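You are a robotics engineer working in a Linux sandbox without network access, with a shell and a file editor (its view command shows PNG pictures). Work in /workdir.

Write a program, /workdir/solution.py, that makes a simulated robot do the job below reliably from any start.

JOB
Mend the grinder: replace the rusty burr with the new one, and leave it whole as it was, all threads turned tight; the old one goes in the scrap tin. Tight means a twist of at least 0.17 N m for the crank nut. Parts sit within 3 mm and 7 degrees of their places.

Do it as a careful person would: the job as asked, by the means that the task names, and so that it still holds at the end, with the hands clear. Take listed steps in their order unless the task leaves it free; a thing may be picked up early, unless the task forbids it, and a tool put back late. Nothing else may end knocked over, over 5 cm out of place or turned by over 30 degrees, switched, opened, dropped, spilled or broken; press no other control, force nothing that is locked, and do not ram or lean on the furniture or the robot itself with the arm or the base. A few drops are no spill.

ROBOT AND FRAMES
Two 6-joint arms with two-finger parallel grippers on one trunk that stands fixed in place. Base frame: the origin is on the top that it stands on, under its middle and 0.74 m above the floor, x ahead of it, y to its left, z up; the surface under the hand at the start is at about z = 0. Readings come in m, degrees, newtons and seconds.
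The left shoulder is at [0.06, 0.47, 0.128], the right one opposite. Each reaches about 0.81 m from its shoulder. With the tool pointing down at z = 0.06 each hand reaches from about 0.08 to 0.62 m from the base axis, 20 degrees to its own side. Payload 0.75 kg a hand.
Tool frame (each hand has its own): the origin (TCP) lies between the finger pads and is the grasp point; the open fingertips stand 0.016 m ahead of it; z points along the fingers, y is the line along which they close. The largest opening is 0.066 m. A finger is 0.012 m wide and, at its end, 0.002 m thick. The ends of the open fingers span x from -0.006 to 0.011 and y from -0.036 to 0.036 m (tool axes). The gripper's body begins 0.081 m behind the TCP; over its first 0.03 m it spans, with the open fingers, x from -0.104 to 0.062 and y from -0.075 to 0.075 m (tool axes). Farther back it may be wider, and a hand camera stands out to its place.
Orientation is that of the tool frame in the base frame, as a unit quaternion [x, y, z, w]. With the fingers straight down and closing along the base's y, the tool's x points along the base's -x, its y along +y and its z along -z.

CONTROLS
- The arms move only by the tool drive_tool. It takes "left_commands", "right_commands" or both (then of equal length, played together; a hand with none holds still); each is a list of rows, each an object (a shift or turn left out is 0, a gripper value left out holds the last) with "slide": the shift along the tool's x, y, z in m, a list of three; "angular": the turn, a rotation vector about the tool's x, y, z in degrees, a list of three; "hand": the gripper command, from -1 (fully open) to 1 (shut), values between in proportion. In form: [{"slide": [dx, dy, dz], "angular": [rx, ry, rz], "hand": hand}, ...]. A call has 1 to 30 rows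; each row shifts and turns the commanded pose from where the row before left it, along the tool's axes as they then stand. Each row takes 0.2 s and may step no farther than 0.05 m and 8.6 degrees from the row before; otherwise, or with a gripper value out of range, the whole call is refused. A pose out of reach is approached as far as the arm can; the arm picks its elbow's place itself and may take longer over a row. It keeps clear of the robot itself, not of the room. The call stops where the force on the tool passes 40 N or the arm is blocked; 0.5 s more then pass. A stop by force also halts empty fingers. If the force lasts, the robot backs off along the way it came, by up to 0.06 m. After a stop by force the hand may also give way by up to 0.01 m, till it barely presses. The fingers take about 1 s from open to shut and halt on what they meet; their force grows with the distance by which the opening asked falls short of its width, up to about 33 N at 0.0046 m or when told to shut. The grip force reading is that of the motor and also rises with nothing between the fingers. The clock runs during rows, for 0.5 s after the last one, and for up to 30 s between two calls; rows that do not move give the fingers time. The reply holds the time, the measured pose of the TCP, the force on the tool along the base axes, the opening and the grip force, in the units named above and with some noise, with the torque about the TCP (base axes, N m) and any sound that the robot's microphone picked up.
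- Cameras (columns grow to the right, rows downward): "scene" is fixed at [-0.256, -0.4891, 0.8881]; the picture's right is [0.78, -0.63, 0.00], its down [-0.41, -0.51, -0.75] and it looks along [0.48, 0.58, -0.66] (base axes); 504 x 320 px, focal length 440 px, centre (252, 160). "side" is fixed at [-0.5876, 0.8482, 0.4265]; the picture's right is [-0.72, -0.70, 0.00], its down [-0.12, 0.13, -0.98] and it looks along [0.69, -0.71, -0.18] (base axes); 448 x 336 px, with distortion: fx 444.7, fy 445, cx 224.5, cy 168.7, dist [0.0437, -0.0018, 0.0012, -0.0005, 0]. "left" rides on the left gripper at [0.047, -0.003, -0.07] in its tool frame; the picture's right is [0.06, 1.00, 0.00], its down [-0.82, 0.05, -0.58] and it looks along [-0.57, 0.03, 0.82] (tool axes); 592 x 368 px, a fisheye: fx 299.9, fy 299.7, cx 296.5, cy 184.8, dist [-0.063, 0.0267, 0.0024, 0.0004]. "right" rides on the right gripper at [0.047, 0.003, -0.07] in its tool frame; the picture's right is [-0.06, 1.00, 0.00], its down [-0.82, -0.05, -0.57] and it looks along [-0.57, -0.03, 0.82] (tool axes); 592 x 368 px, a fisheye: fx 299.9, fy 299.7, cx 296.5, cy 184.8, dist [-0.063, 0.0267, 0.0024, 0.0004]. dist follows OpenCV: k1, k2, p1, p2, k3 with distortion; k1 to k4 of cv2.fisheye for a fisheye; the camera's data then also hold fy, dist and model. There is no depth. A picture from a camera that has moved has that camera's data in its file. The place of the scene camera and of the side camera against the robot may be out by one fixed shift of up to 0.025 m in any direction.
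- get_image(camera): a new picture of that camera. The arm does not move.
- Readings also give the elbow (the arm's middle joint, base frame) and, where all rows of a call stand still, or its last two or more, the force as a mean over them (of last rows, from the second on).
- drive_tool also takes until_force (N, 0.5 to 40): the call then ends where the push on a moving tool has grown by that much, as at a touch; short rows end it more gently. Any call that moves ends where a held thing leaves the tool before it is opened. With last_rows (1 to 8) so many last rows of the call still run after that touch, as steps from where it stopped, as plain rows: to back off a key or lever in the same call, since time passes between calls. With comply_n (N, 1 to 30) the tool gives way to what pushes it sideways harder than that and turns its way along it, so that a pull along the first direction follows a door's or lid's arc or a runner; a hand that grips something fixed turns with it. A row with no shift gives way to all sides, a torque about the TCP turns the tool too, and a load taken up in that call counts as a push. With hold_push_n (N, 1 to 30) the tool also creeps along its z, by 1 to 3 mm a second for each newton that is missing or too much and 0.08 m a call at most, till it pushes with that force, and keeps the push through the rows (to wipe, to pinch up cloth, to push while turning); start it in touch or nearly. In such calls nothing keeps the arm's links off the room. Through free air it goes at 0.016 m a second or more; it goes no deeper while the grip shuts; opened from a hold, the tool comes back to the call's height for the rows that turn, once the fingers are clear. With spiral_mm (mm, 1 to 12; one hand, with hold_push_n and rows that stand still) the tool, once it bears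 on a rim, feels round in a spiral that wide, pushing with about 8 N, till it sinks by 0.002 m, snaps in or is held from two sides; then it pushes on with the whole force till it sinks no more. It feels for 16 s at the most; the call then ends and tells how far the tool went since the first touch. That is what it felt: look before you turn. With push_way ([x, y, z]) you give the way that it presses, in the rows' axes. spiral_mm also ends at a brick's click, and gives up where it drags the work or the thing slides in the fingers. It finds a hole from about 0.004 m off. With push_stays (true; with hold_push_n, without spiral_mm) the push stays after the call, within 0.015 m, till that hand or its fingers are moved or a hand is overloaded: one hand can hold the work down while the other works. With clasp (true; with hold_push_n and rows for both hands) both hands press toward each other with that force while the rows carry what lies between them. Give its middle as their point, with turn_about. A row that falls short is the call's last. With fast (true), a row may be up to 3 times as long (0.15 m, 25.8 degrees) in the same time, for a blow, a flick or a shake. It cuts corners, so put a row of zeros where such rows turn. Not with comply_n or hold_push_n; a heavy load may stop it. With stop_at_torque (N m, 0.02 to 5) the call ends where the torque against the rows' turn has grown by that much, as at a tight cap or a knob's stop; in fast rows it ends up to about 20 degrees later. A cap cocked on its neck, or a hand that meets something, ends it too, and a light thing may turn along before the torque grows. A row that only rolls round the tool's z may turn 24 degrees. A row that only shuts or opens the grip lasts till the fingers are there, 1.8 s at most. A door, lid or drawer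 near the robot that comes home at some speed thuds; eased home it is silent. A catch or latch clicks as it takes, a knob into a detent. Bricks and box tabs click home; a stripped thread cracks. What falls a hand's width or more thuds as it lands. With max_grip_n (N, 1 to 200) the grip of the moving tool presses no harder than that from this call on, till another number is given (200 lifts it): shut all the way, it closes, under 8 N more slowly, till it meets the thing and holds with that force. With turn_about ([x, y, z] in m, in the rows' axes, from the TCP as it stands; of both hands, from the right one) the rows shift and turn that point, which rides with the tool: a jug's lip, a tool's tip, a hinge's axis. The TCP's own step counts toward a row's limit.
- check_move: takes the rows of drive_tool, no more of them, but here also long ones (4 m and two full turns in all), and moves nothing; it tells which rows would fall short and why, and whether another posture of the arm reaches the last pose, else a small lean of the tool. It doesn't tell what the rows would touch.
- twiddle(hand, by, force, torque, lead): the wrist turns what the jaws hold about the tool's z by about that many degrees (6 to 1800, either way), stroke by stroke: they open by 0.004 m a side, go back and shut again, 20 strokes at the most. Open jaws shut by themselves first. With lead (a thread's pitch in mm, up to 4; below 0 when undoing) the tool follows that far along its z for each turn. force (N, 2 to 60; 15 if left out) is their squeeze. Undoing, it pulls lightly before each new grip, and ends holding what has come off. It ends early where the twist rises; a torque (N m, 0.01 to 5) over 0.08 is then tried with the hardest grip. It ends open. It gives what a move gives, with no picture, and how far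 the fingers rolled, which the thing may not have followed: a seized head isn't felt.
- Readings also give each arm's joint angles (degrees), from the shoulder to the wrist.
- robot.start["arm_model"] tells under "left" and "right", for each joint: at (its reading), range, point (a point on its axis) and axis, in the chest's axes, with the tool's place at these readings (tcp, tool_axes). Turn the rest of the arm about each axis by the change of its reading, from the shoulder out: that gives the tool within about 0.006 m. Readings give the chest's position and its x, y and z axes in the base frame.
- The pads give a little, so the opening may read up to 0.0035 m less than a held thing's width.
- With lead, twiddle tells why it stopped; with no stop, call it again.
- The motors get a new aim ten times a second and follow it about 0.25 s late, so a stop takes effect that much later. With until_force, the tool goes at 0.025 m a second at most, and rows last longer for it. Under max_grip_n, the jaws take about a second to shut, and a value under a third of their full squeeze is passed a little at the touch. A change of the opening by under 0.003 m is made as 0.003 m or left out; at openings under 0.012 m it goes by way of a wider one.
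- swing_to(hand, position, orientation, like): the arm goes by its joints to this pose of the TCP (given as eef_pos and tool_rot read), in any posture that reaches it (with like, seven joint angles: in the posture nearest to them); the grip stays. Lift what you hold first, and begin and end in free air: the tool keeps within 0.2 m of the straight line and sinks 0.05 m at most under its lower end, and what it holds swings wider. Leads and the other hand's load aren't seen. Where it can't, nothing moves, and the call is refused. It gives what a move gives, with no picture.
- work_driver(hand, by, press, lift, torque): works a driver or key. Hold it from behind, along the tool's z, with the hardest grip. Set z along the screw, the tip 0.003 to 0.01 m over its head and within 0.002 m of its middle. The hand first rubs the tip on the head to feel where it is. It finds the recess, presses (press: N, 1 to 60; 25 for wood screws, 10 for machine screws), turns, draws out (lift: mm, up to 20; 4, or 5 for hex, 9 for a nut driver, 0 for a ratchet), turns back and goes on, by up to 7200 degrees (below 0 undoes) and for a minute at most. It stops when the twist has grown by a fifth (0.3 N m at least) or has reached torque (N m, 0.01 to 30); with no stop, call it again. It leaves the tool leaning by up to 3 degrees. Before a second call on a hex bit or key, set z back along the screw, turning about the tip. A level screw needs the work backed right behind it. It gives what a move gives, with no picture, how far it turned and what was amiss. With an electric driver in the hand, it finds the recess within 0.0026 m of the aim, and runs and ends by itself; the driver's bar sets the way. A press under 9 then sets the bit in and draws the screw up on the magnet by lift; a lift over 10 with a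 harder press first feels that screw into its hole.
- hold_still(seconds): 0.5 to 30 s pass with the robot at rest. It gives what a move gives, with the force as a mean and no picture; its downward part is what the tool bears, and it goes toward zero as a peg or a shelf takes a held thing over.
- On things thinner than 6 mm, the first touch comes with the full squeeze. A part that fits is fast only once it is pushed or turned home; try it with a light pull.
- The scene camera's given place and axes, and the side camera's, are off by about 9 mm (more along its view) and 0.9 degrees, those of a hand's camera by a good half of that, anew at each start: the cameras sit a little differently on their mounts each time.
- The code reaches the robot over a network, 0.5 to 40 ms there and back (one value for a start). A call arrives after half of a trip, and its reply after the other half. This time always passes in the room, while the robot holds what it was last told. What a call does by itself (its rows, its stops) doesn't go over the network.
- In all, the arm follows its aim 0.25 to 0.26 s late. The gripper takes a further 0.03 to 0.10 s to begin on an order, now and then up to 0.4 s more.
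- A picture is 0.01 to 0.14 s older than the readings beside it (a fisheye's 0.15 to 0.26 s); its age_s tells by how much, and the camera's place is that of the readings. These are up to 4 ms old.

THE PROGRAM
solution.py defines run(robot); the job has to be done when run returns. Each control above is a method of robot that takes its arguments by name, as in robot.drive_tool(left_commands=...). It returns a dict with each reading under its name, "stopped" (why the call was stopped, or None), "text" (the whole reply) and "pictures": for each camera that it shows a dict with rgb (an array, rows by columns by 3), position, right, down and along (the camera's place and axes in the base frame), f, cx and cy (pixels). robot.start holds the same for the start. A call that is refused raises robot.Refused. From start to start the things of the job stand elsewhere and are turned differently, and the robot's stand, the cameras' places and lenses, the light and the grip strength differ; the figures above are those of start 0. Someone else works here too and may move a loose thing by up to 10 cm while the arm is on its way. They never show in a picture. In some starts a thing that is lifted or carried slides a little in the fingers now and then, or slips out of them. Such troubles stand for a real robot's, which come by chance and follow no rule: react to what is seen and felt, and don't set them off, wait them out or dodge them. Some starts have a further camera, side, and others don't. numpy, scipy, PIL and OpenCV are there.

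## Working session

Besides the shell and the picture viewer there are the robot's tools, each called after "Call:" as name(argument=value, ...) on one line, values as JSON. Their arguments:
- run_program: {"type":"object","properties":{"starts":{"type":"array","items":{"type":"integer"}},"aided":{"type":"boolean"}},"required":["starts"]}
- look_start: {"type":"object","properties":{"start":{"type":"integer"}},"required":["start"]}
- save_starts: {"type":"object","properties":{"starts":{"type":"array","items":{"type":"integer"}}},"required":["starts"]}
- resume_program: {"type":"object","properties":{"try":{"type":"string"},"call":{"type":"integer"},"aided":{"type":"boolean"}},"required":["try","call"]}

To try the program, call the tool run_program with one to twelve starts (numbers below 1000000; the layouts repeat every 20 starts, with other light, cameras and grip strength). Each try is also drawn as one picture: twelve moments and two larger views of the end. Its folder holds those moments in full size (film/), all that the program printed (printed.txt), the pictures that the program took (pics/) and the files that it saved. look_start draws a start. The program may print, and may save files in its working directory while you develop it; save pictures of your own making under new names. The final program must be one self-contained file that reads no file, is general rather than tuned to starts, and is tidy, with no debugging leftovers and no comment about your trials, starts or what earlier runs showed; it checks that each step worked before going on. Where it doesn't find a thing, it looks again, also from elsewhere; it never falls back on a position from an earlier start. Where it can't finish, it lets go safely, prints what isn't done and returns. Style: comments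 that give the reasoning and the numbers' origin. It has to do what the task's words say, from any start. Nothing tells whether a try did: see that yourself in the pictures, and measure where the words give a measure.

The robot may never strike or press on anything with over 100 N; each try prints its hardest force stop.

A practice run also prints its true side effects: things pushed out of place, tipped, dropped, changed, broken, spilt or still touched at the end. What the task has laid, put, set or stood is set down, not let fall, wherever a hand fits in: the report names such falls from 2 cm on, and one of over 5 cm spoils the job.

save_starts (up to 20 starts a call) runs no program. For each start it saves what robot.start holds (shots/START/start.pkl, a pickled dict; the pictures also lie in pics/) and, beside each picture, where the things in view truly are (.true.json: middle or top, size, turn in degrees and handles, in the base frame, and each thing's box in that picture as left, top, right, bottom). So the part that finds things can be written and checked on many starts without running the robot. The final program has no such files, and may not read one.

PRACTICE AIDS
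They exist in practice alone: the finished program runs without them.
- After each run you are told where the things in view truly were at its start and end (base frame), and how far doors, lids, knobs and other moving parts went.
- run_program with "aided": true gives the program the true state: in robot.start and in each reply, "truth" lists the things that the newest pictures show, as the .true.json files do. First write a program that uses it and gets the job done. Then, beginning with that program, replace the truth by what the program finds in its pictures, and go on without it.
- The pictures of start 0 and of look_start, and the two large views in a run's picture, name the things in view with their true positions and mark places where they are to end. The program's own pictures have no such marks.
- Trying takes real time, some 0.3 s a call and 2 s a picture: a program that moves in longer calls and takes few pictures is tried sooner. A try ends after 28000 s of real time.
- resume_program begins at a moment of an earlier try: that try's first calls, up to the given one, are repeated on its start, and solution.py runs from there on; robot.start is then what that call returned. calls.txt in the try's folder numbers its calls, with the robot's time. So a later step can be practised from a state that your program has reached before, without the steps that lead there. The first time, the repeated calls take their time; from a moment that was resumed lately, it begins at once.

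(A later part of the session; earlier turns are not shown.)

```bash
cd /workdir && ls && wc -l src/*.py && cat src/g_job.py
```

```text
build.py
dev
mont.py
old
pics
runs
shots
show.py
solution.py
src
src_v1
src_v2_mid
src_v3
src_v4
start0
v
    96 src/a_base.py
   304 src/b_vision.py
   219 src/c_model.py
   283 src/d_hand.py
   237 src/e_room.py
   368 src/f_scene.py
   510 src/g_job.py
  2017 total


# ---------------------------------------------------------------- the job

PITCH = 1 * MM
THREAD = 6 * MM
STROKE = 160 * DEG
NUT_OPEN = 0.036
TIGHT = 0.17
TRIES = 12
# A hole is found from about 1 mm off, so two rings of tries cover 3 mm; some are turned as well.
PECKS = [(0, 0, 0)] + [(*radius * MM * toward(angle * DEG)[:2], turn * (-1) ** i * DEG)
                       for radius, first, turn in ((1.2, 0, 0), (1.2, 60, 2), (2.3, 30, 0), (2.3, 90, 4))
                       for i, angle in enumerate(range(first, first + 360, 120))]


# A hand and a grip for a part, and where they take it next.
Way = namedtuple("Way", "cost hand grip to")


class Job(Scene):
    """Takes the parts from place to place."""

    tight = False

    # ------------------------------------------------------------ choosing grips and places

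    def effort(self, floors, hand, grip, P, lift):
        """How awkward it is for the open hand to stand round a part at P and to rise by lift."""
        T = P @ grip.T
        if T[2, 2] > -0.3:
            return math.inf
        strain = max(hand.strain(T), hand.strain(raised(T, lift)))
        if strain == math.inf:
            return strain
        least, wanted = self.room.depths(floors, hand, T, hand_points(opening(grip.width)))
        return math.inf if least > 0 else strain + slant(-T[2, 2]) + 25 * np.clip(wanted, 0, 0.04)

    def floors_at(self, part, where):
        """What the hand has to keep above; the grips are made to clear the grinder itself."""
        return self.room.floors(self.things(part, *self.grinder() * (where == "seat")))

    def best_goal(self, floors, hand, part, grip, where):
        """Of the poses in its "seat" or in the "tin" that would do for a part, the handiest."""
        if where == "tin":
            (laying, cost), lift = part.laying(grip, 0.2), 0.05
            poses = [part.lying(self.tin.T[:3, 3] * (1, 1, 0) + TIN_FLOOR * UP,
                                rot(yaw * DEG * UP) @ laying) for yaw in range(0, 360, 30)]
        else:
            cost, lift = 0, part.clear + 4 * MM
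            step = 2 * math.pi if part is self.hopper else part.period or 15 * DEG
            poses = [self.body.T @ upright(0, 0, 0, yaw) for yaw in np.arange(0, 6.2, step)]
        return min(((cost + self.effort(floors, hand, grip, P, lift), P) for P in poses),
                   key=lambda option: option[0])

    def ways(self, part, where):
        """All ways on for a part, the cheapest first, but for what it costs to take it up.
        A stop on the table counts 3, and the more the less upright the part then lies."""
        rescues = [] if self.mounted(part) else part.rescues
        direct = {"table": [], "seat": part.grips, "tin": part.grips + rescues}[where]
        ways, floors = [], self.floors_at(part, where)
        for hand, grip in itertools.product(self.hands, direct):
            cost = self.best_goal(floors, hand, part, grip, where)[0]
            ways.append(Way(grip.cost + cost, hand, grip, where))
        for grip in part.grips + rescues:
            cost = 3 + grip.cost + 2 * part.laying(grip)[1]
            ways += [Way(cost, hand, grip, "table") for hand in self.hands]
        return sorted((way for way in ways if way.cost < 25), key=lambda way: way.cost)

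    def price(self, floors, way, part, P, lift=0.03):
        """What a way costs in all with the part at P. Only a part that stands upright is taken
        exactly enough to go straight to its seat."""
        if way.to == "seat" and tilt_of(P) > 20 * DEG or part.clearance(way.grip, P[2:3, :3]) < 0:
            return math.inf
        return way.cost + self.effort(floors, way.hand, way.grip, P, lift)

    def plan(self, part, where, failures):
        """The best way for a part, and the place on the table that it needs, if any."""
        floors, lift = self.floors_at(part, "table"), 0.03
        if self.mounted(part):
            floors, lift = self.floors_at(part, "seat"), part.clear + 4 * MM - self.misfit(part)[2]
        options = [way._replace(cost=self.price(floors, way, part, part.T, lift) + 0.4 * (
            failures[way.hand] + 2 * failures[way.hand, id(way.grip)]))
            for way in self.ways(part, where)]
        roomless = Counter()
        for way in sorted(options, key=lambda way: way.cost):
            if way.cost == math.inf or way.to == "table" and roomless[way.hand] > 2:
                continue
            say("plan", part.name, where, way.hand.side, round(way.cost, 2), "turn", round(heading_of(way.grip.T) / DEG), "lean", round(180 - tilt_of(way.grip.T) / DEG), way.to, round(tilt_of(part.laying(way.grip)[0]) / DEG))  #D
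            if way.to != "table":
                return way, None
            spare = self.parking(way.hand, part, way.grip, where)
            if spare is not None:
                return way, spare
            roomless[way.hand] += 1
        raise Trouble(f"neither hand can move the {part.name} from where it lies")

    def spaces(self, hand, part, grip, where):
        """Poses on the table with room round them from which a part can go on, the best first."""
        floors, laying = self.room.floors(self.things(part)), part.laying(grip)[0]
        taken = self.room.heights(self.things(part)) > 0
        if part is not self.new and not self.mounted(self.new):
            taken |= self.room.within(self.new.centre(), 0.06)
        space = cv2.distanceTransform(np.uint8(~taken), cv2.DIST_L2, 5) * Room.CELL
        options, facing = [], heading_of(pose(R=laying) @ grip.T)
        for place in self.room.grid[::4, ::4].reshape(-1, 3):
            away = np.linalg.norm(place - self.body.T[:3, 3])
            if away > 0.55 or place[0] < 0.06 or self.room.at(space, place) < 0.04:
                continue
            for turn in range(-90, 91, 30):
                P = part.lying(place, rot((hand.bearing(place) + turn * DEG - facing) * UP) @ laying)
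                free = self.room.at(space, part.points(P)).min()
                cost = 3 * away + 20 * max(0, 0.07 - free) + hand.strain(P @ grip.T)
                if free > 0.025 and cost < math.inf:
                    options.append((cost, P))
        ways, best = self.ways(part, "seat" if where == "table" else where), []
        for cost, P in sorted(options, key=lambda option: option[0]):
            cost += self.effort(floors, hand, grip, P, 0.08) - hand.strain(P @ grip.T)
            onward = 30.0
            for way in ways if cost < math.inf else ():
                if way.cost >= onward:
                    break
                onward = min(onward, self.price(floors, way, part, P))
            if cost < math.inf:
                best.append((cost + onward, P))
            if len(best) == 200:
                break
        return sorted(best, key=lambda option: option[0])

    def parking(self, hand, part, grip, where):
        """One of the best spaces that is seen to be bare, or None. A load would hide it."""
        options = self.spaces(hand, part, grip, where)
        for _ in range(5):
            if not options:
                break
            least, best = options[0]
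            view = None if hand.load else self.look_at(hand, part.centre(best), 0.3)
            if view is None:
                return best
            bare, shown = self.room.bare(view)
            doubtful, covered = (cv2.blur(np.float32(chart), (9, 9)) for chart in (~bare, shown & ~bare))
            for cost, P in options:
                if cost < least + 0.6 and self.room.at(doubtful, part.points(P)).max() < 0.1:
                    say("parking", part.name, part.centre(P), round(heading_of(P @ grip.T) / DEG), round(least, 2), round(cost, 2))  #D
                    return P
            options = [(cost, P) for cost, P in options[1:]
                       if self.room.at(covered, part.points(P)).max() < 0.1]
        return None

    # ------------------------------------------------------------ taking

    def backed(self, T, distance):
        """The way out from a grip: straight up, or along the fingers where they lean much."""
        return pose(distance * (UP if T[2, 2] < -0.9 else -T[:3, 2])) @ T

    def reach_for(self, hand, part, grip):
        """Brings the open fingers round a part, looking twice on the way."""
        hand.jaws(OPEN)
        if self.mounted(part):
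            self.face_grinder(hand, heading_of(part.T @ grip.T))
            T = self.upright_on_shaft(part) @ grip.T
            self.travel(hand, raised(T, min(0.022, hand.headroom(T))))
            self.sight(hand, hand.look())
        else:
            T, floors = part.T @ grip.T, self.room.floors(self.things())
            # The camera sees little behind the fingers, so the first look is from farther back.
            views = [T @ pose((0.05, 0, -0.08)), T @ pose((0.02, 0, -0.075))]
            views += [self.backed(T, up) for up in (0.075, 0.11, 0.05)]
            self.travel(hand, min(views, key=lambda V: hand.strain(V) == math.inf or
                                  self.room.depths(floors, hand, V, self.shape(hand))[0] > -5 * MM))
            hand.line(self.aim(hand, part, grip) @ pose(-0.032 * UP))
            T = self.aim(hand, part, grip)
            hand.line(self.backed(T, 0.025))
        if opening(grip.width) < OPEN:
            hand.jaws(opening(grip.width))
        hand.line(self.backed(T, 3 * MM), step=0.007)
        hand.settle(T, within=0.7 * MM, height=1.2)
        say("  at grip", mmdeg(gap(T, hand.T)))  #D

    def aim(self, hand, part, grip):
        """Where the tool has to go for a grip, by a new picture."""
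        before, part.seen = part.T @ grip.T, False
        if not self.spot(hand.look(), part):
            raise Setback(f"the {part.name} is not where it was")
        if np.linalg.norm(gap(before, part.T @ grip.T) * np.repeat([1, 0.07], 3)) > 0.025:
            part.seen = False
            raise Setback(f"the {part.name} does not lie as it did")
        return part.T @ grip.T

    def upright_on_shaft(self, part):
        error = self.misfit(part)
        if self.lies(part) == "seat":
            error[:3] = 0
        return upright(*(self.body.T @ pose(error[:3]))[:3, 3], yaw_of(part.T))

    def lift(self, hand):
        """Straight up till the part is off the shaft or the table; then a look at it."""
        part = hand.load
        P = hand.T @ hand.held
        on_shaft = self.over(self.body, apply(P, part.foot * UP), 0.03)
        rise = part.clear + 8 * MM - P[2, 3] if on_shaft else 0.02 - part.points(P)[:, 2].min()
        if rise > 0:
            T = raised(hand.T, min(rise, hand.headroom(hand.T)))
            hand.line(T, step=0.005)
            hand.settle(T, within=1.5 * MM, tries=3)
        if not self.weigh(hand, hand.look()):
            say("  not weighed")  #D

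    # ------------------------------------------------------------ putting

    def height(self, hand, T):
        return hand.T[2, 3] - T[2, 3]

    def release(self, hand):
        hand.relax()
        hand.let_go()
        hand.line(self.backed(hand.T, min(0.03, hand.headroom(hand.T))), step=0.006)

    def set_down(self, hand, goal):
        """Lowers the part till the arm stops following its command."""
        part = hand.load
        self.travel(hand, raised(goal @ inv(hand.held), 0.035))
        view = hand.look()
        self.weigh(hand, view)
        if self.in_tin(part.centre(goal)):
            if not self.spot(view, self.tin):
                self.locate(self.tin)
            if not self.over(self.tin, part.centre(goal), 0.012):
                raise Setback("the tin has been moved")
        self.lower(hand, goal @ inv(hand.held), 10 * MM)
        self.creep(hand, goal @ inv(hand.held), 2 * MM, -12 * MM)
        say("  down", mmdeg(gap(goal @ inv(hand.held), hand.T)), hand.force)  #D
        self.release(hand)

    def park(self, hand, where, spare=None):
        """Sets the load down at the spare place; at a new one if it has swung in the fingers."""
        part = hand.load
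        if spare is None or part.clearance(hand.grip, spare[2:3, :3]) < -4 * MM:
            spare = self.parking(hand, part, hand.grip, where)
        if spare is None:
            raise Trouble(f"there is no room on the table for the {part.name}")
        self.set_down(hand, spare)

    def lower(self, hand, T, height):
        if self.height(hand, T) > height + 2 * MM:
            hand.settle(raised(T, self.height(hand, T)), within=1.2 * MM, tries=3)
            hand.line(raised(T, height), step=0.005)

    def creep(self, hand, T, touch, lowest):
        """Sinks toward T's axis till the height lowest, or till the part bears on something, as
        it may near the height touch. A stretched arm then trails its command; a folded one is
        stiffer and shows a push beyond the 3 N that friction reads on the way down.
        From the touch on the hand is not steered, so that a chamfer can lead it."""
        behind, height, push = 0, self.height(hand, T), max(hand.force[2], 3) + 8
        while (height > lowest and hand.force[2] < push
               and behind < (6 * MM if height < touch + 4 * MM else 15 * MM)):
            drop = MM if 0 < height - touch < 4.5 * MM and not behind else 2 * MM
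            sunk = hand.sink(drop, T if height > touch + 1.5 * MM else None)
            behind, height = 0 if sunk > 0.5 * drop else behind + drop - sunk, height - sunk
            say("    creep", mmdeg(gap(T, hand.T)), round(behind / MM, 1), hand.force)  #D
        return height

    def enter(self, hand, goal, touch, lowest, enough):
        """Creeps past the height touch. A part that lands on a rim sticks there, as the wrist is
        too soft to drag it; so it is lifted and tried a little aside. Tells where it went in."""
        for x, y, turn in PECKS:
            aim = pose((x, y, 0)) @ goal @ upright(0, 0, 0, turn)
            T = aim @ inv(hand.held)
            if x or y:
                say("    peck", x / MM, y / MM, turn / DEG)  #D
                up = raised(T, touch + 12 * MM)
                hand.line(raised(up, min(0, hand.headroom(up))), step=0.005, touching=True)
            self.lower(hand, T, touch + 8 * MM)
            height = self.creep(hand, T, touch, lowest)
            if height < enough:
                return aim
            if height > touch + 5 * MM:
                break
        raise Setback(f"the {hand.load.name} does not go on")

    def insert(self, hand, goal):
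        """Threads the part onto the shaft and takes it down as far as it goes without turning."""
        part, T = hand.load, goal @ inv(hand.held)
        hover = raised(T, part.clear + 14 * MM)
        self.travel(hand, raised(hover, min(0, hand.headroom(hover))))
        self.lower(hand, T, part.gates[0] + 14 * MM)
        view = hand.look()
        self.sight(hand, view)
        if not self.weigh(hand, view):
            raise Setback(f"the {part.name} is not to be made out in the fingers")
        T = goal @ inv(hand.held)
        say("  over gate", mmdeg(gap(T, hand.T)), versus(part, hand))  #D
        hand.settle(raised(T, self.height(hand, T)), within=1.2 * MM, tries=3)
        for gate in part.gates:
            goal = self.enter(hand, goal, gate, gate - 3.5 * MM, gate - 3.5 * MM)
        seat = THREAD if part is self.nut else 0
        self.enter(hand, goal, seat, seat - 4 * MM, seat + 3 * MM)
        say("  home", mmdeg(gap(goal @ inv(hand.held), hand.T)), versus(part, hand))  #D

    # ------------------------------------------------------------ the nut

    def centre_on_nut(self, hand, left):
        """The pads hold the nut from 4 mm under to 7 mm over the planned height."""
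        place = apply(self.body.T, self.nut.grips[0].T[:3, 3] + (left + MM) * UP)
        hand.settle(pose(place, downward(heading_of(hand.T))), within=1.1 * MM, tries=5)

    def new_bite(self, hand, roll, left):
        """Opens, rolls the wrist back and shuts again on the nut, left above its seat."""
        hand.relax()
        hand.let_go(NUT_OPEN)
        if np.abs(apply(inv(self.body.T), hand.T[:3, 3])[:2]).max() > 3.5 * MM:
            self.centre_on_nut(hand, left)
        hand.roll(roll)
        for higher in (0, 2 * MM, -2 * MM):
            self.centre_on_nut(hand, left + higher)
            hand.jaws(0)
            say("  bite at", round(left / MM, 1), apply(inv(self.body.T), hand.T[:3, 3]) * 1000, hand.width)  #D
            if abs(hand.width - self.nut.grips[0].width) < 1.6 * MM:
                return
            hand.jaws(NUT_OPEN)
        raise Setback("the fingers do not find the nut on the shaft")

    def stroke(self, hand, to, **options):
        """Turns the nut; tells how far that raised it, and whether the twist ended the stroke."""
        start = hand.q[5]
        stopped = hand.roll(to, **options)
        say("  stroke", round(start / DEG), round(hand.q[5] / DEG), hand.twist, hand.width)  #D
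        return PITCH * (hand.q[5] - start) / (2 * math.pi), stopped

    def unscrew(self, hand, grip):
        """A short wrench to break the nut loose, then long strokes till a light pull lifts it.
        On a nut that is still fast the fingers would walk off, so the twist ends a long stroke."""
        part, self.tight = self.nut, False
        left, roll, fast = max(0, self.misfit(part)[2]), hand.command[5], True
        part.seen = False
        for _ in range(14):
            self.new_bite(hand, roll, min(left, THREAD))
            if fast:
                self.stroke(hand, roll + 24 * DEG, step=6 * DEG)
            rise, fast = self.stroke(hand, STROKE, step=12 * DEG, stop_at_torque=0.12)
            left += rise
            if left > THREAD:
                before = hand.T[2, 3]
                hand.line(raised(hand.T, 9 * MM), step=0.003, touching=True)
                say("  pull", (hand.T[2, 3] - before) * 1000, hand.force)  #D
                if hand.T[2, 3] - before > 4 * MM:
                    part.T = hand.T @ inv(grip.T)
                    return hand.take(part, grip)
            roll = 0 if fast else -STROKE
        raise Setback("the nut does not come off")

    def screw_on(self, hand, left):
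        """Strokes till the twist rises, then the last few degrees by feel."""
        idle, self.nut.seen = [], False
        for _ in range(14):
            rise, stopped = self.stroke(hand, -STROKE, step=8 * DEG, stop_at_torque=0.1)
            left = max(0, left + rise)
            if not stopped:
                idle.append(hand.twist)
            elif left < 2 * PITCH and self.tighten(hand, np.median(idle or [0.13])):
                self.tight = True
                return self.release(hand)
            self.new_bite(hand, STROKE, left)
        raise Setback("the nut does not come tight")

    def tighten(self, hand, idle):
        """Small steps from rest, till the twist beyond the wrist's idle friction is half as much
        again as TIGHT, or as far over it as the fingers can hold. Each bite is short, since they
        walk off a nut that no longer turns."""
        best = 0
        for bite in range(3):
            self.new_bite(hand, (8 - 8 * bite) * DEG, 0)
            twists = [0]
            for _ in range(10):
                hand.roll(hand.command[5] - 2 * DEG)
                twists.append(hand.twist - idle)
                best = max(best, np.mean(twists[-2:]))
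                if best > 1.5 * TIGHT:
                    say("  tight", idle, np.array(twists), hand.width)  #D
                    return True
            say("  not tight", idle, np.array(twists), hand.width)  #D
        return best > 1.25 * TIGHT

    # ------------------------------------------------------------ the steps

    def done(self, part, where):
        return self.lies(part) == where and (self.tight or part is not self.nut or where != "seat")

    def fetch(self, hand, part, grip, where):
        """Takes a part up; but a nut that is wanted on and has its thread is turned home."""
        self.reach_for(hand, part, grip)
        if part is not self.nut or not self.mounted(part):
            hand.take(part, grip)
        elif where == "seat" and self.misfit(part)[2] < THREAD - PITCH:
            left = max(0, self.misfit(part)[2])
            self.new_bite(hand, STROKE, left)
            self.screw_on(hand, left)
        else:
            self.unscrew(hand, grip)

    def deliver(self, hand, where):
        """Takes the load to its "seat" or to the "tin"; onto the table, if its grip is unfit."""
        part = hand.load
        cost, goal = self.best_goal(self.floors_at(part, where), hand, part, hand.grip, where)
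        if cost == math.inf:
            self.park(hand, where)
        elif where == "tin":
            self.set_down(hand, goal)
        else:
            self.insert(hand, goal)
            if part is self.nut:
                self.screw_on(hand, THREAD)
            else:
                self.release(hand)

    def bring(self, part, where):
        """Takes a part to the "table", the "tin" or its "seat", and sees that it is there.
        A delivery that fails is tried once more; then the part is put down and taken anew."""
        hand, way, failures, deliveries = None, None, Counter(), 0
        part.seen &= self.mounted(part)
        for _ in range(TRIES):
            try:
                spare = None
                if not (hand and hand.load):
                    if not part.seen:
                        self.locate(part, hand)
                    if self.done(part, where):
                        return
                    if where == "tin":
                        self.locate(self.tin)
                    way, spare = self.plan(part, where, failures)
                    hand, deliveries = way.hand, 0 if spare is not None else 2
                    self.fetch(hand, part, way.grip, where)
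                if hand.load:
                    self.lift(hand)
                    deliveries -= 1
                    if deliveries < 0:
                        self.park(hand, where, spare)
                    else:
                        self.deliver(hand, where)
            except Setback as setback:
                print(f"Trying again: {setback}.")
                say("SETBACK", setback)  #D
                if way:
                    failures.update([hand, (hand, id(way.grip))])
                if hand and not hand.load:
                    with contextlib.suppress(Setback):
                        self.release(hand)
        raise Trouble(f"the {part.name} could not be brought to the {where}")

    def inspect(self):
        """The nut can jog the parts under it as it clamps them; then they are put on anew."""
        stack = [self.hopper, self.crank, self.nut]
        for attempt in range(3):
            for part in stack:
                self.locate(part, self.nearest(self.body.T[:3, 3]))
            good = list(itertools.takewhile(lambda part: self.done(part, "seat"), stack))
            if good == stack:
                return self.bring(self.old, "tin")
            if attempt == 2:
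                raise Trouble(f"the {stack[len(good)].name} does not stay in its place")
            for part in stack[:len(good):-1]:
                self.bring(part, "table")
            for part in stack[len(good):]:
                self.bring(part, "seat")

    def steps(self):
        return [("find the grinder, the new burr and the tin", self.survey),
                ("take the crank nut off", lambda: self.bring(self.nut, "table")),
                ("take the crank off", lambda: self.bring(self.crank, "table")),
                ("take the hopper off", lambda: self.bring(self.hopper, "table")),
                ("put the rusty burr in the tin", lambda: self.bring(self.old, "tin")),
                ("seat the new burr", lambda: self.bring(self.new, "seat")),
                ("put the hopper back", lambda: self.bring(self.hopper, "seat")),
                ("put the crank back", lambda: self.bring(self.crank, "seat")),
                ("screw the crank nut tight", lambda: self.bring(self.nut, "seat")),
                ("see that all is in its place", self.inspect)]

    def leave(self):
        """Whatever is still held goes onto the table, or else onto what is below it, and the
        hands go clear."""
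        for hand, last in itertools.product(self.hands, (False, False, True)):
            try:
                if hand.load and last:
                    self.creep(hand, hand.T, -hand.T[2, 3], -hand.T[2, 3])
                    self.release(hand)
                elif hand.load:
                    self.lift(hand)
                    self.park(hand, "table")
                self.rest(hand)
            except (Trouble, hand.robot.Refused) as trouble:
                print(f"The {hand.side} hand is not clear yet: {trouble}.")


def run(robot):
    robot = recorded(robot)  #D
    job = Job(robot)  #F
    job, first = resumed(lambda: Job(robot))  #D
    steps = job.steps()
    del steps[:first]  #D
    try:
        while steps:
            say("=====", steps[0][0]); checkpoint(job, 10 - len(steps))  #D
            steps[0][1]()
            steps.pop(0)
    except (Trouble, robot.Refused) as trouble:
        print(f"Stopped: {trouble}. Not done: {'; '.join(name for name, _ in steps)}.")
        say("STOPPED", trouble)  #D
    job.leave()
    say("END", len(steps), robot.last["t"])  #D
```

```bash
cd /workdir && cat src/a_base.py src/d_hand.py
```

```text
import contextlib
import functools
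import itertools
import math
from collections import Counter, namedtuple

import cv2
import numpy as np
from numpy.linalg import inv
from scipy.optimize import nnls
from scipy.spatial.transform import Rotation

MM = 0.001
DEG = math.pi / 180
UP = np.array([0.0, 0.0, 1.0])


class Trouble(Exception):
    """The job cannot be finished; the message says why."""


class Setback(Trouble):
    """A step went wrong in a way that a fresh look and another try may mend."""


# ---------------------------------------------------------------- poses (4 x 4 matrices)

def rot(vector):
    return cv2.Rodrigues(np.asarray(vector, float))[0]


def rotvec(R):
    axis = np.array([R[2, 1] - R[1, 2], R[0, 2] - R[2, 0], R[1, 0] - R[0, 1]]) / 2
    sine, cosine = np.linalg.norm(axis), (np.trace(R) - 1) / 2
    if cosine < -0.9:
        return Rotation.from_matrix(R).as_rotvec()
    return axis if sine < 1e-9 else axis * math.atan2(sine, cosine) / sine


def pose(place=(0, 0, 0), R=None):
    T = np.eye(4)
    T[:3, 3] = place
    if R is not None:
        T[:3, :3] = R
    return T


def upright(x, y, z, yaw=0.0):
    return pose((x, y, z), rot(yaw * UP))


def apply(T, points):
    return np.asarray(points) @ T[:3, :3].T + T[:3, 3]


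def gap(A, B):
    """Shift and turn, along the outer frame's axes, that take pose A to pose B."""
    return np.r_[B[:3, 3] - A[:3, 3], rotvec(B[:3, :3] @ A[:3, :3].T)]


def moved(T, step):
    return pose(T[:3, 3] + step[:3], rot(step[3:]) @ T[:3, :3])


def raised(T, height):
    return pose(height * UP) @ T


def yaw_of(T):
    return math.atan2(T[1, 0] - T[0, 1], T[0, 0] + T[1, 1])


def heading_of(tool):
    return math.atan2(-tool[0, 1], tool[1, 1])


def tilt_of(T):
    return math.acos(min(1.0, max(-1.0, T[2, 2])))


def wrap(angle, period=2 * math.pi):
    return (angle + period / 2) % period - period / 2


def toward(angle):
    return np.array([math.cos(angle), math.sin(angle), 0.0])


def square_up(axes):
    u, _, v = np.linalg.svd(np.array(axes, float).T)
    return u @ v


def downward(heading, lean=0.0):
    """Fingers down, the hand camera looking toward heading, the fingers leaning that way."""
    return rot(heading * UP) @ rot([0, -lean, 0]) @ np.diag([-1.0, 1.0, -1.0])


# ---------------------------------------------------------------- one arm and its camera

JOINTS = [0, 1, 3, 4, 5, 6]
# Friction lets each joint stand anywhere within this band round its command (measured by
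# running the joints slowly to and fro).
PLAY = np.array([0.72, 1.45, 1.2, 0.35, 0.5, 0.65]) * DEG
# From arm_model: the wrist lies this far behind the TCP, and two links of about equal length
# join it to the shoulder. At REACH the elbow is still bent by 15 degrees.
WRIST, LINK, REACH = 0.2, 0.303, 0.601


class Hand:
    """An arm. Its poses are true ones: the readings plus joint offsets found by its camera."""

    def __init__(self, robot, side):
        self.robot, self.side = robot, side
        model, chest = robot.start["arm_model"][side], np.array(robot.start["chest position"])
        self.tool = pose(np.array(model["tcp"]) + chest, square_up(model["tool_axes"]))
        self.points, axes = np.array(model["point"])[JOINTS] + chest, np.array(model["axis"])[JOINTS]
        # The arms mirror each other. Here the last joint of both counts the way a nut is undone.
        self.signs = np.r_[np.ones(5), -np.sign(axes[5] @ self.tool[:3, 2])]
        self.axes = axes * (self.signs / np.linalg.norm(axes, axis=1))[:, None]
        self.at = np.radians(model["at"])[JOINTS] * self.signs
        self.range = np.radians(model["range"])[JOINTS].T + [[DEG], [-DEG]]
        self.shoulder = self.points[1]
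        self.offset, self.sag = np.zeros(6), np.zeros(6)
        self.load, self.held, self.squeezed, self.clearest = None, None, 0.0, 0.0
        self.read(robot.start)
        view = View(robot.start["pictures"][side])
        self.eye = inv(self.T) @ view.T
        self.eye_known = self.find_fingers(view)
        self.reset_command()

    def fk(self, q):
        """Tool pose and Jacobian at joint angles q."""
        T, axes, points = np.eye(4), [], []
        for axis, point, angle in zip(self.axes, self.points, q - self.at):
            axes.append(T[:3, :3] @ axis)
            points.append(apply(T, point))
            R = rot(axis * angle)
            T = T @ pose(point - R @ point, R)
        T, axes = T @ self.tool, np.array(axes)
        return T, np.vstack([np.cross(axes, T[:3, 3] - np.array(points)).T, axes.T])

    def ik(self, T, q):
        """Joint readings near q that bring the tool truly to T, or None."""
        q = q + self.offset
        for _ in range(40):
            now, J = self.fk(q)
            error = gap(now, T)
            if np.abs(error).max() < 5e-6:
                return q - self.offset
            step = np.linalg.solve(J.T @ J + 1e-6 * np.eye(6), J.T @ error)
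            q = q + step * min(1, 0.4 / np.abs(step).max())
            q[2] = max(q[2], 3 * DEG)
        return None

    @property
    def T(self):
        return self.fk(self.q + self.offset)[0]

    def bearing(self, place):
        return math.atan2(place[1] - self.shoulder[1], place[0] - self.shoulder[0])

    def roll_at(self, T):
        """The last joint's angle with the tool at T."""
        return wrap(heading_of(T) - self.bearing(T[:3, 3]))

    def links(self, T):
        """Wrist and elbow with the tool at T."""
        wrist = T[:3, 3] - WRIST * T[:3, 2]
        out = wrist - self.shoulder
        over = UP - out * out[2] / (out @ out)
        rise = math.sqrt(max(0.0, LINK ** 2 - out @ out / 4))
        return wrist, self.shoulder + out / 2 + rise * over / np.linalg.norm(over)

    def strain(self, T):
        """0 for an easy posture, rising to about 1 at a joint's limit, and infinite beyond.
        A wrist that is nearly straight spins wildly for small moves, so that is a limit too.
        An arm that is folded up would bring a camera that looks back against its own base."""
        wrist, elbow = self.links(T)
        span, forearm = np.linalg.norm(wrist - self.shoulder), (wrist - elbow) / LINK
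        bend = math.acos(np.clip(forearm @ T[:3, 2], -1, 1))
        hinge, lateral = np.cross(forearm, T[:3, 2]), toward(self.bearing(wrist) + math.pi / 2)
        roll = abs(math.atan2(hinge @ T[:3, 0], hinge @ T[:3, 1]))
        if (span > REACH or math.hypot(*(wrist - self.shoulder)[:2]) < 0.16 or roll > 160 * DEG
                or abs(self.roll_at(T)) > 160 * DEG or not 20 * DEG < bend < 123 * DEG
                or hinge @ lateral < 0 or span < 0.26 and roll > 85 * DEG):
            return math.inf
        return (max(0.0, span - 0.54) / (REACH - 0.54)) ** 2 + 0.5 * (roll / math.pi) ** 2

    def headroom(self, T):
        """How far the tool can rise from T."""
        out = self.links(T)[0] - self.shoulder
        return min(math.sqrt(max(0.0, REACH ** 2 - out[:2] @ out[:2])) - out[2], 0.38 - T[2, 3])

    def between(self, A, B, share):
        """A pose on the way from A to B that turns the way the last joint's range allows."""
        turn = (self.bearing(B[:3, 3]) + self.roll_at(B)) - (self.bearing(A[:3, 3]) + self.roll_at(A))
        tilt = rotvec(rot(-turn * UP) @ B[:3, :3] @ A[:3, :3].T)
        return pose(A[:3, 3] + share * (B[:3, 3] - A[:3, 3]),
                    rot(share * turn * UP) @ rot(share * tilt) @ A[:3, :3])

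    def read(self, reply):
        side = self.side
        told = pose(reply[side + "_eef_pos"],
                    Rotation.from_quat(reply[side + "_tool_rot"]).as_matrix())
        q = np.radians(reply[side + "_joint angles"])[JOINTS] * self.signs
        # Angles come in steps of 0.1 degree, the place in steps of 0.1 mm: blend the two.
        T, J = self.fk(q)
        weight = np.repeat([1 / 1e-4, 1 / 1.2e-3], 3)
        A = J * weight[:, None]
        self.q = q + np.linalg.solve(A.T @ A + np.eye(6) / 8e-4 ** 2, A.T @ (gap(T, told) * weight))
        self.width = reply[side + "_gripper_width"]
        self.force = np.array(reply[side + "_wrist_force"])
        self.twist = reply[side + "_ft_torque"][2]
        return reply

    def reset_command(self):
        """Rows count from the commanded pose, which no reading tells. A swing of no length sets
        it to where the arm stands; where that is refused, it is near there anyway."""
        self.command, T = self.q.copy(), self.fk(self.q)[0]
        with contextlib.suppress(self.robot.Refused):
            self.read(self.robot.swing_to(
                hand=self.side, position=T[:3, 3].tolist(),
                orientation=Rotation.from_matrix(T[:3, :3]).as_quat().tolist(),
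                like=np.insert(self.q * self.signs / DEG, 2, 0).tolist()))

    def rows(self, start, end):
        """The rows from one joint command to the next, halved till they are short enough."""
        step = gap(np.eye(4), inv(self.fk(start)[0]) @ self.fk(end)[0])
        most = 22 if np.array_equal(start[:5], end[:5]) else 8.4
        if np.linalg.norm(step[:3]) > 0.048 or np.linalg.norm(step[3:]) > most * DEG:
            return self.rows(start, (start + end) / 2) + self.rows((start + end) / 2, end)
        return [{"slide": step[:3].tolist(), "angular": (step[3:] / DEG).tolist()}]

    def send(self, commands, rest=0, **options):
        """Drives through joint commands and stands still for rest rows. Tells if it was stopped."""
        commands, stopped = np.clip(commands, *self.range), None
        rows = sum(map(self.rows, [self.command, *commands], commands), []) + [{}] * rest
        while rows and not stopped:
            call, rows = {self.side + "_commands": rows[:30]}, rows[30:]
            reply = self.read(self.robot.drive_tool(**call, **options))
            stopped = reply["stopped"] or "out of reach" in reply["text"] and "fell short"
        self.command = commands[-1]
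        if stopped:
            self.reset_command()
        if self.load and (abs(self.width - self.squeezed) > 5 * MM
                          or "left the tool" in (stopped or "")):
            part = self.load
            self.let_go()
            raise Setback(f"the {part.name} slipped out of the fingers")
        if stopped and not (options and "torque" in stopped):
            raise Setback(f"the {self.side} arm {stopped}")
        return bool(stopped)

    def follow(self, path, touching=False):
        """Runs through joint readings, leading each joint by half its play the way it turns.
        What a joint still trails by in free air is its sag under the load."""
        for piece in np.array_split(np.array(path), math.ceil(len(path) / 27)):
            start, last, command = self.q, self.q, self.command
            sense, commands = np.zeros(6), []
            for q in piece:
                turns = np.abs(q - last) > 0.1 * DEG
                sense = np.where(turns, np.sign(q - last), sense)
                command = np.where(turns, q + self.sag + 0.85 * sense * PLAY / 2, command)
                last = np.where(turns, q, last)
                commands.append(command)
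            self.send(commands, rest=1)
            slid = (sense != 0) & (np.abs(self.q - start) > 0.3 * DEG) & (not touching)
            lag = self.command - self.q - 0.85 * sense * PLAY / 2
            self.sag += slid * 0.5 * (lag - self.sag)

    def line(self, *poses, step=0.015, touching=False):
        """Moves the tool in straight lines through poses, by step or 6 degrees a row at most."""
        start, q, path = self.T, self.q, []
        for T in poses:
            turn = np.linalg.norm(gap(start, self.between(start, T, 0.25))[3:]) * 4
            count = max(1, math.ceil(np.linalg.norm(T[:3, 3] - start[:3, 3]) / step),
                        math.ceil(turn / (6 * DEG)))
            for i in range(1, count + 1):
                q = self.ik(self.between(start, T, i / count), q)
                if q is None:
                    raise Setback(f"the {self.side} arm cannot reach {np.round(T[:3, 3], 3)}")
                path.append(q)
            start = T
        self.follow(path, touching)

    def settle(self, T, within=0.5 * MM, tries=8, height=3.0):
        """Creeps onto T, by choice with the joints that friction already lets slide that way.
        The height may be off by so many times more. Joints that stick and slip cannot make the
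        smallest steps, so each try asks for less."""
        weight = np.array([1, 1, 0.5, 0.08, 0.08, 0.08])
        for _ in range(tries):
            now, J = self.fk(self.q + self.offset)
            error = gap(now, T)
            if (math.hypot(*error[:2]) < within and abs(error[2]) < height * within
                    and np.linalg.norm(error[3:]) < max(0.8 * DEG, within / 0.06)):
                return True
            within *= 1.2
            A, lag = J * weight[:, None], self.command - self.q - self.sag
            lever = np.linalg.norm(A, axis=0)
            slack = np.maximum(0, 0.4 - np.r_[lag / PLAY, -lag / PLAY])
            cost = np.diag(np.tile(lever, 2) * (0.12 + 0.7 * slack))
            both = nnls(np.vstack([np.c_[A, -A], cost]), np.r_[error * weight, np.zeros(12)])[0]
            step = both[:6] - both[6:]
            jump = np.sign(step) * np.maximum(0, 0.275 * PLAY - np.sign(step) * lag)
            step = np.clip((np.abs(step) * lever > 0.2 * MM) * (step + jump), -2 * DEG, 2 * DEG)
            self.send([self.command + step])
        return False

    def sink(self, drop, over=None):
        """A small step down. The heavy joints slide on evenly, as they need not turn back, while
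        the light wrist steers toward the pose over. Tells how far the tool really sank."""
        now, J = self.fk(self.q + self.offset)
        step = np.linalg.solve(J, [0, 0, -drop, 0, 0, 0])
        if over is not None:
            step[3:] += 0.8 * np.linalg.solve(J[[0, 1, 5], 3:], gap(now, over)[[0, 1, 5]])
            sense = np.sign(step) * (np.abs(step) > 0.06 * DEG)
            lag = sense * (self.command - self.q - self.sag)
            step[3:] += (sense * np.clip(0.35 * PLAY - lag, 0, 0.8 * PLAY))[3:]
        self.send([self.command + step])
        return now[2, 3] - self.T[2, 3]

    def roll(self, to, step=20 * DEG, **options):
        """Turns the last joint alone; tells whether a stop ended that early."""
        angles = np.linspace(self.command[5], to, 2 + int(abs(to - self.command[5]) / step))
        return self.send([np.r_[self.command[:5], angle] for angle in angles[1:]], 2, **options)

    def relax(self):
        """Takes the push off, so that nothing springs when the fingers open."""
        self.send([self.q + self.sag])

    def jaws(self, width):
        rows = [{"hand": float(np.clip(1 - 2 * width / OPEN, -1, 1))}]
        self.read(self.robot.drive_tool(**{self.side + "_commands": rows}))

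    def take(self, part, grip):
        self.jaws(0)
        if abs(self.width - grip.width) > 3 * MM:
            raise Setback(f"the fingers did not close on the {part.name}")
        # The fingers have pushed it to the middle between them.
        held = inv(self.T) @ part.T
        self.load, self.squeezed, self.clearest = part, self.width, 0.0
        self.held = pose((0, -(held @ grip.T)[1, 3], 0)) @ held

    @property
    def grip(self):
        return Grip(inv(self.held), self.squeezed, 0)

    def let_go(self, width=None):
        if self.load:
            self.load.T, self.load.seen, self.load = self.T @ self.held, False, None
        self.jaws(width or opening(max(self.width, self.squeezed)))

    def look(self):
        """A picture taken at rest, with the camera's true place and the fingers masked out."""
        self.read(self.robot.hold_still(seconds=0.5))
        view = View(self.robot.get_image(camera=self.side)["pictures"][self.side])
        view.T = self.T @ self.eye
        if not self.eye_known and self.width > OPEN - MM:
            self.eye_known = self.find_fingers(view)
            view.T = self.T @ self.eye
        hide_fingers(view, self.width, inv(self.eye))
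        return view

    def find_fingers(self, view):
        """Finds how the camera sits on the hand, from the open fingers' outline."""
        guess = inv(self.eye)
        edge = finger_outline(view, self.width, guess)
        steps = np.arange(-22, 23, 2.0) * MM
        shifts = np.stack(np.meshgrid(steps, steps, steps), -1).reshape(-1, 3)
        black = cv2.GaussianBlur(view.like["black"], (0, 0), 3)
        at, out = view.project(edge.points[::3, None] + shifts), 5 * edge.normals[::3, None]
        best = shifts[(sample(black, at - out) - sample(black, at + out)).mean(0).argmax()]
        found = fit(view, lambda T: finger_outline(view, self.width, T), pose(best) @ guess,
                    [5 * MM] * 3 + [0.35 * DEG, 0.15 * DEG, 0.35 * DEG], pose(PAD))
        say("fingers", self.side, found.share, mmdeg(gap(self.eye, inv(found.T))))  #D
        if found.share > 0.8:
            self.eye = inv(found.T)
        return found.share > 0.8
```

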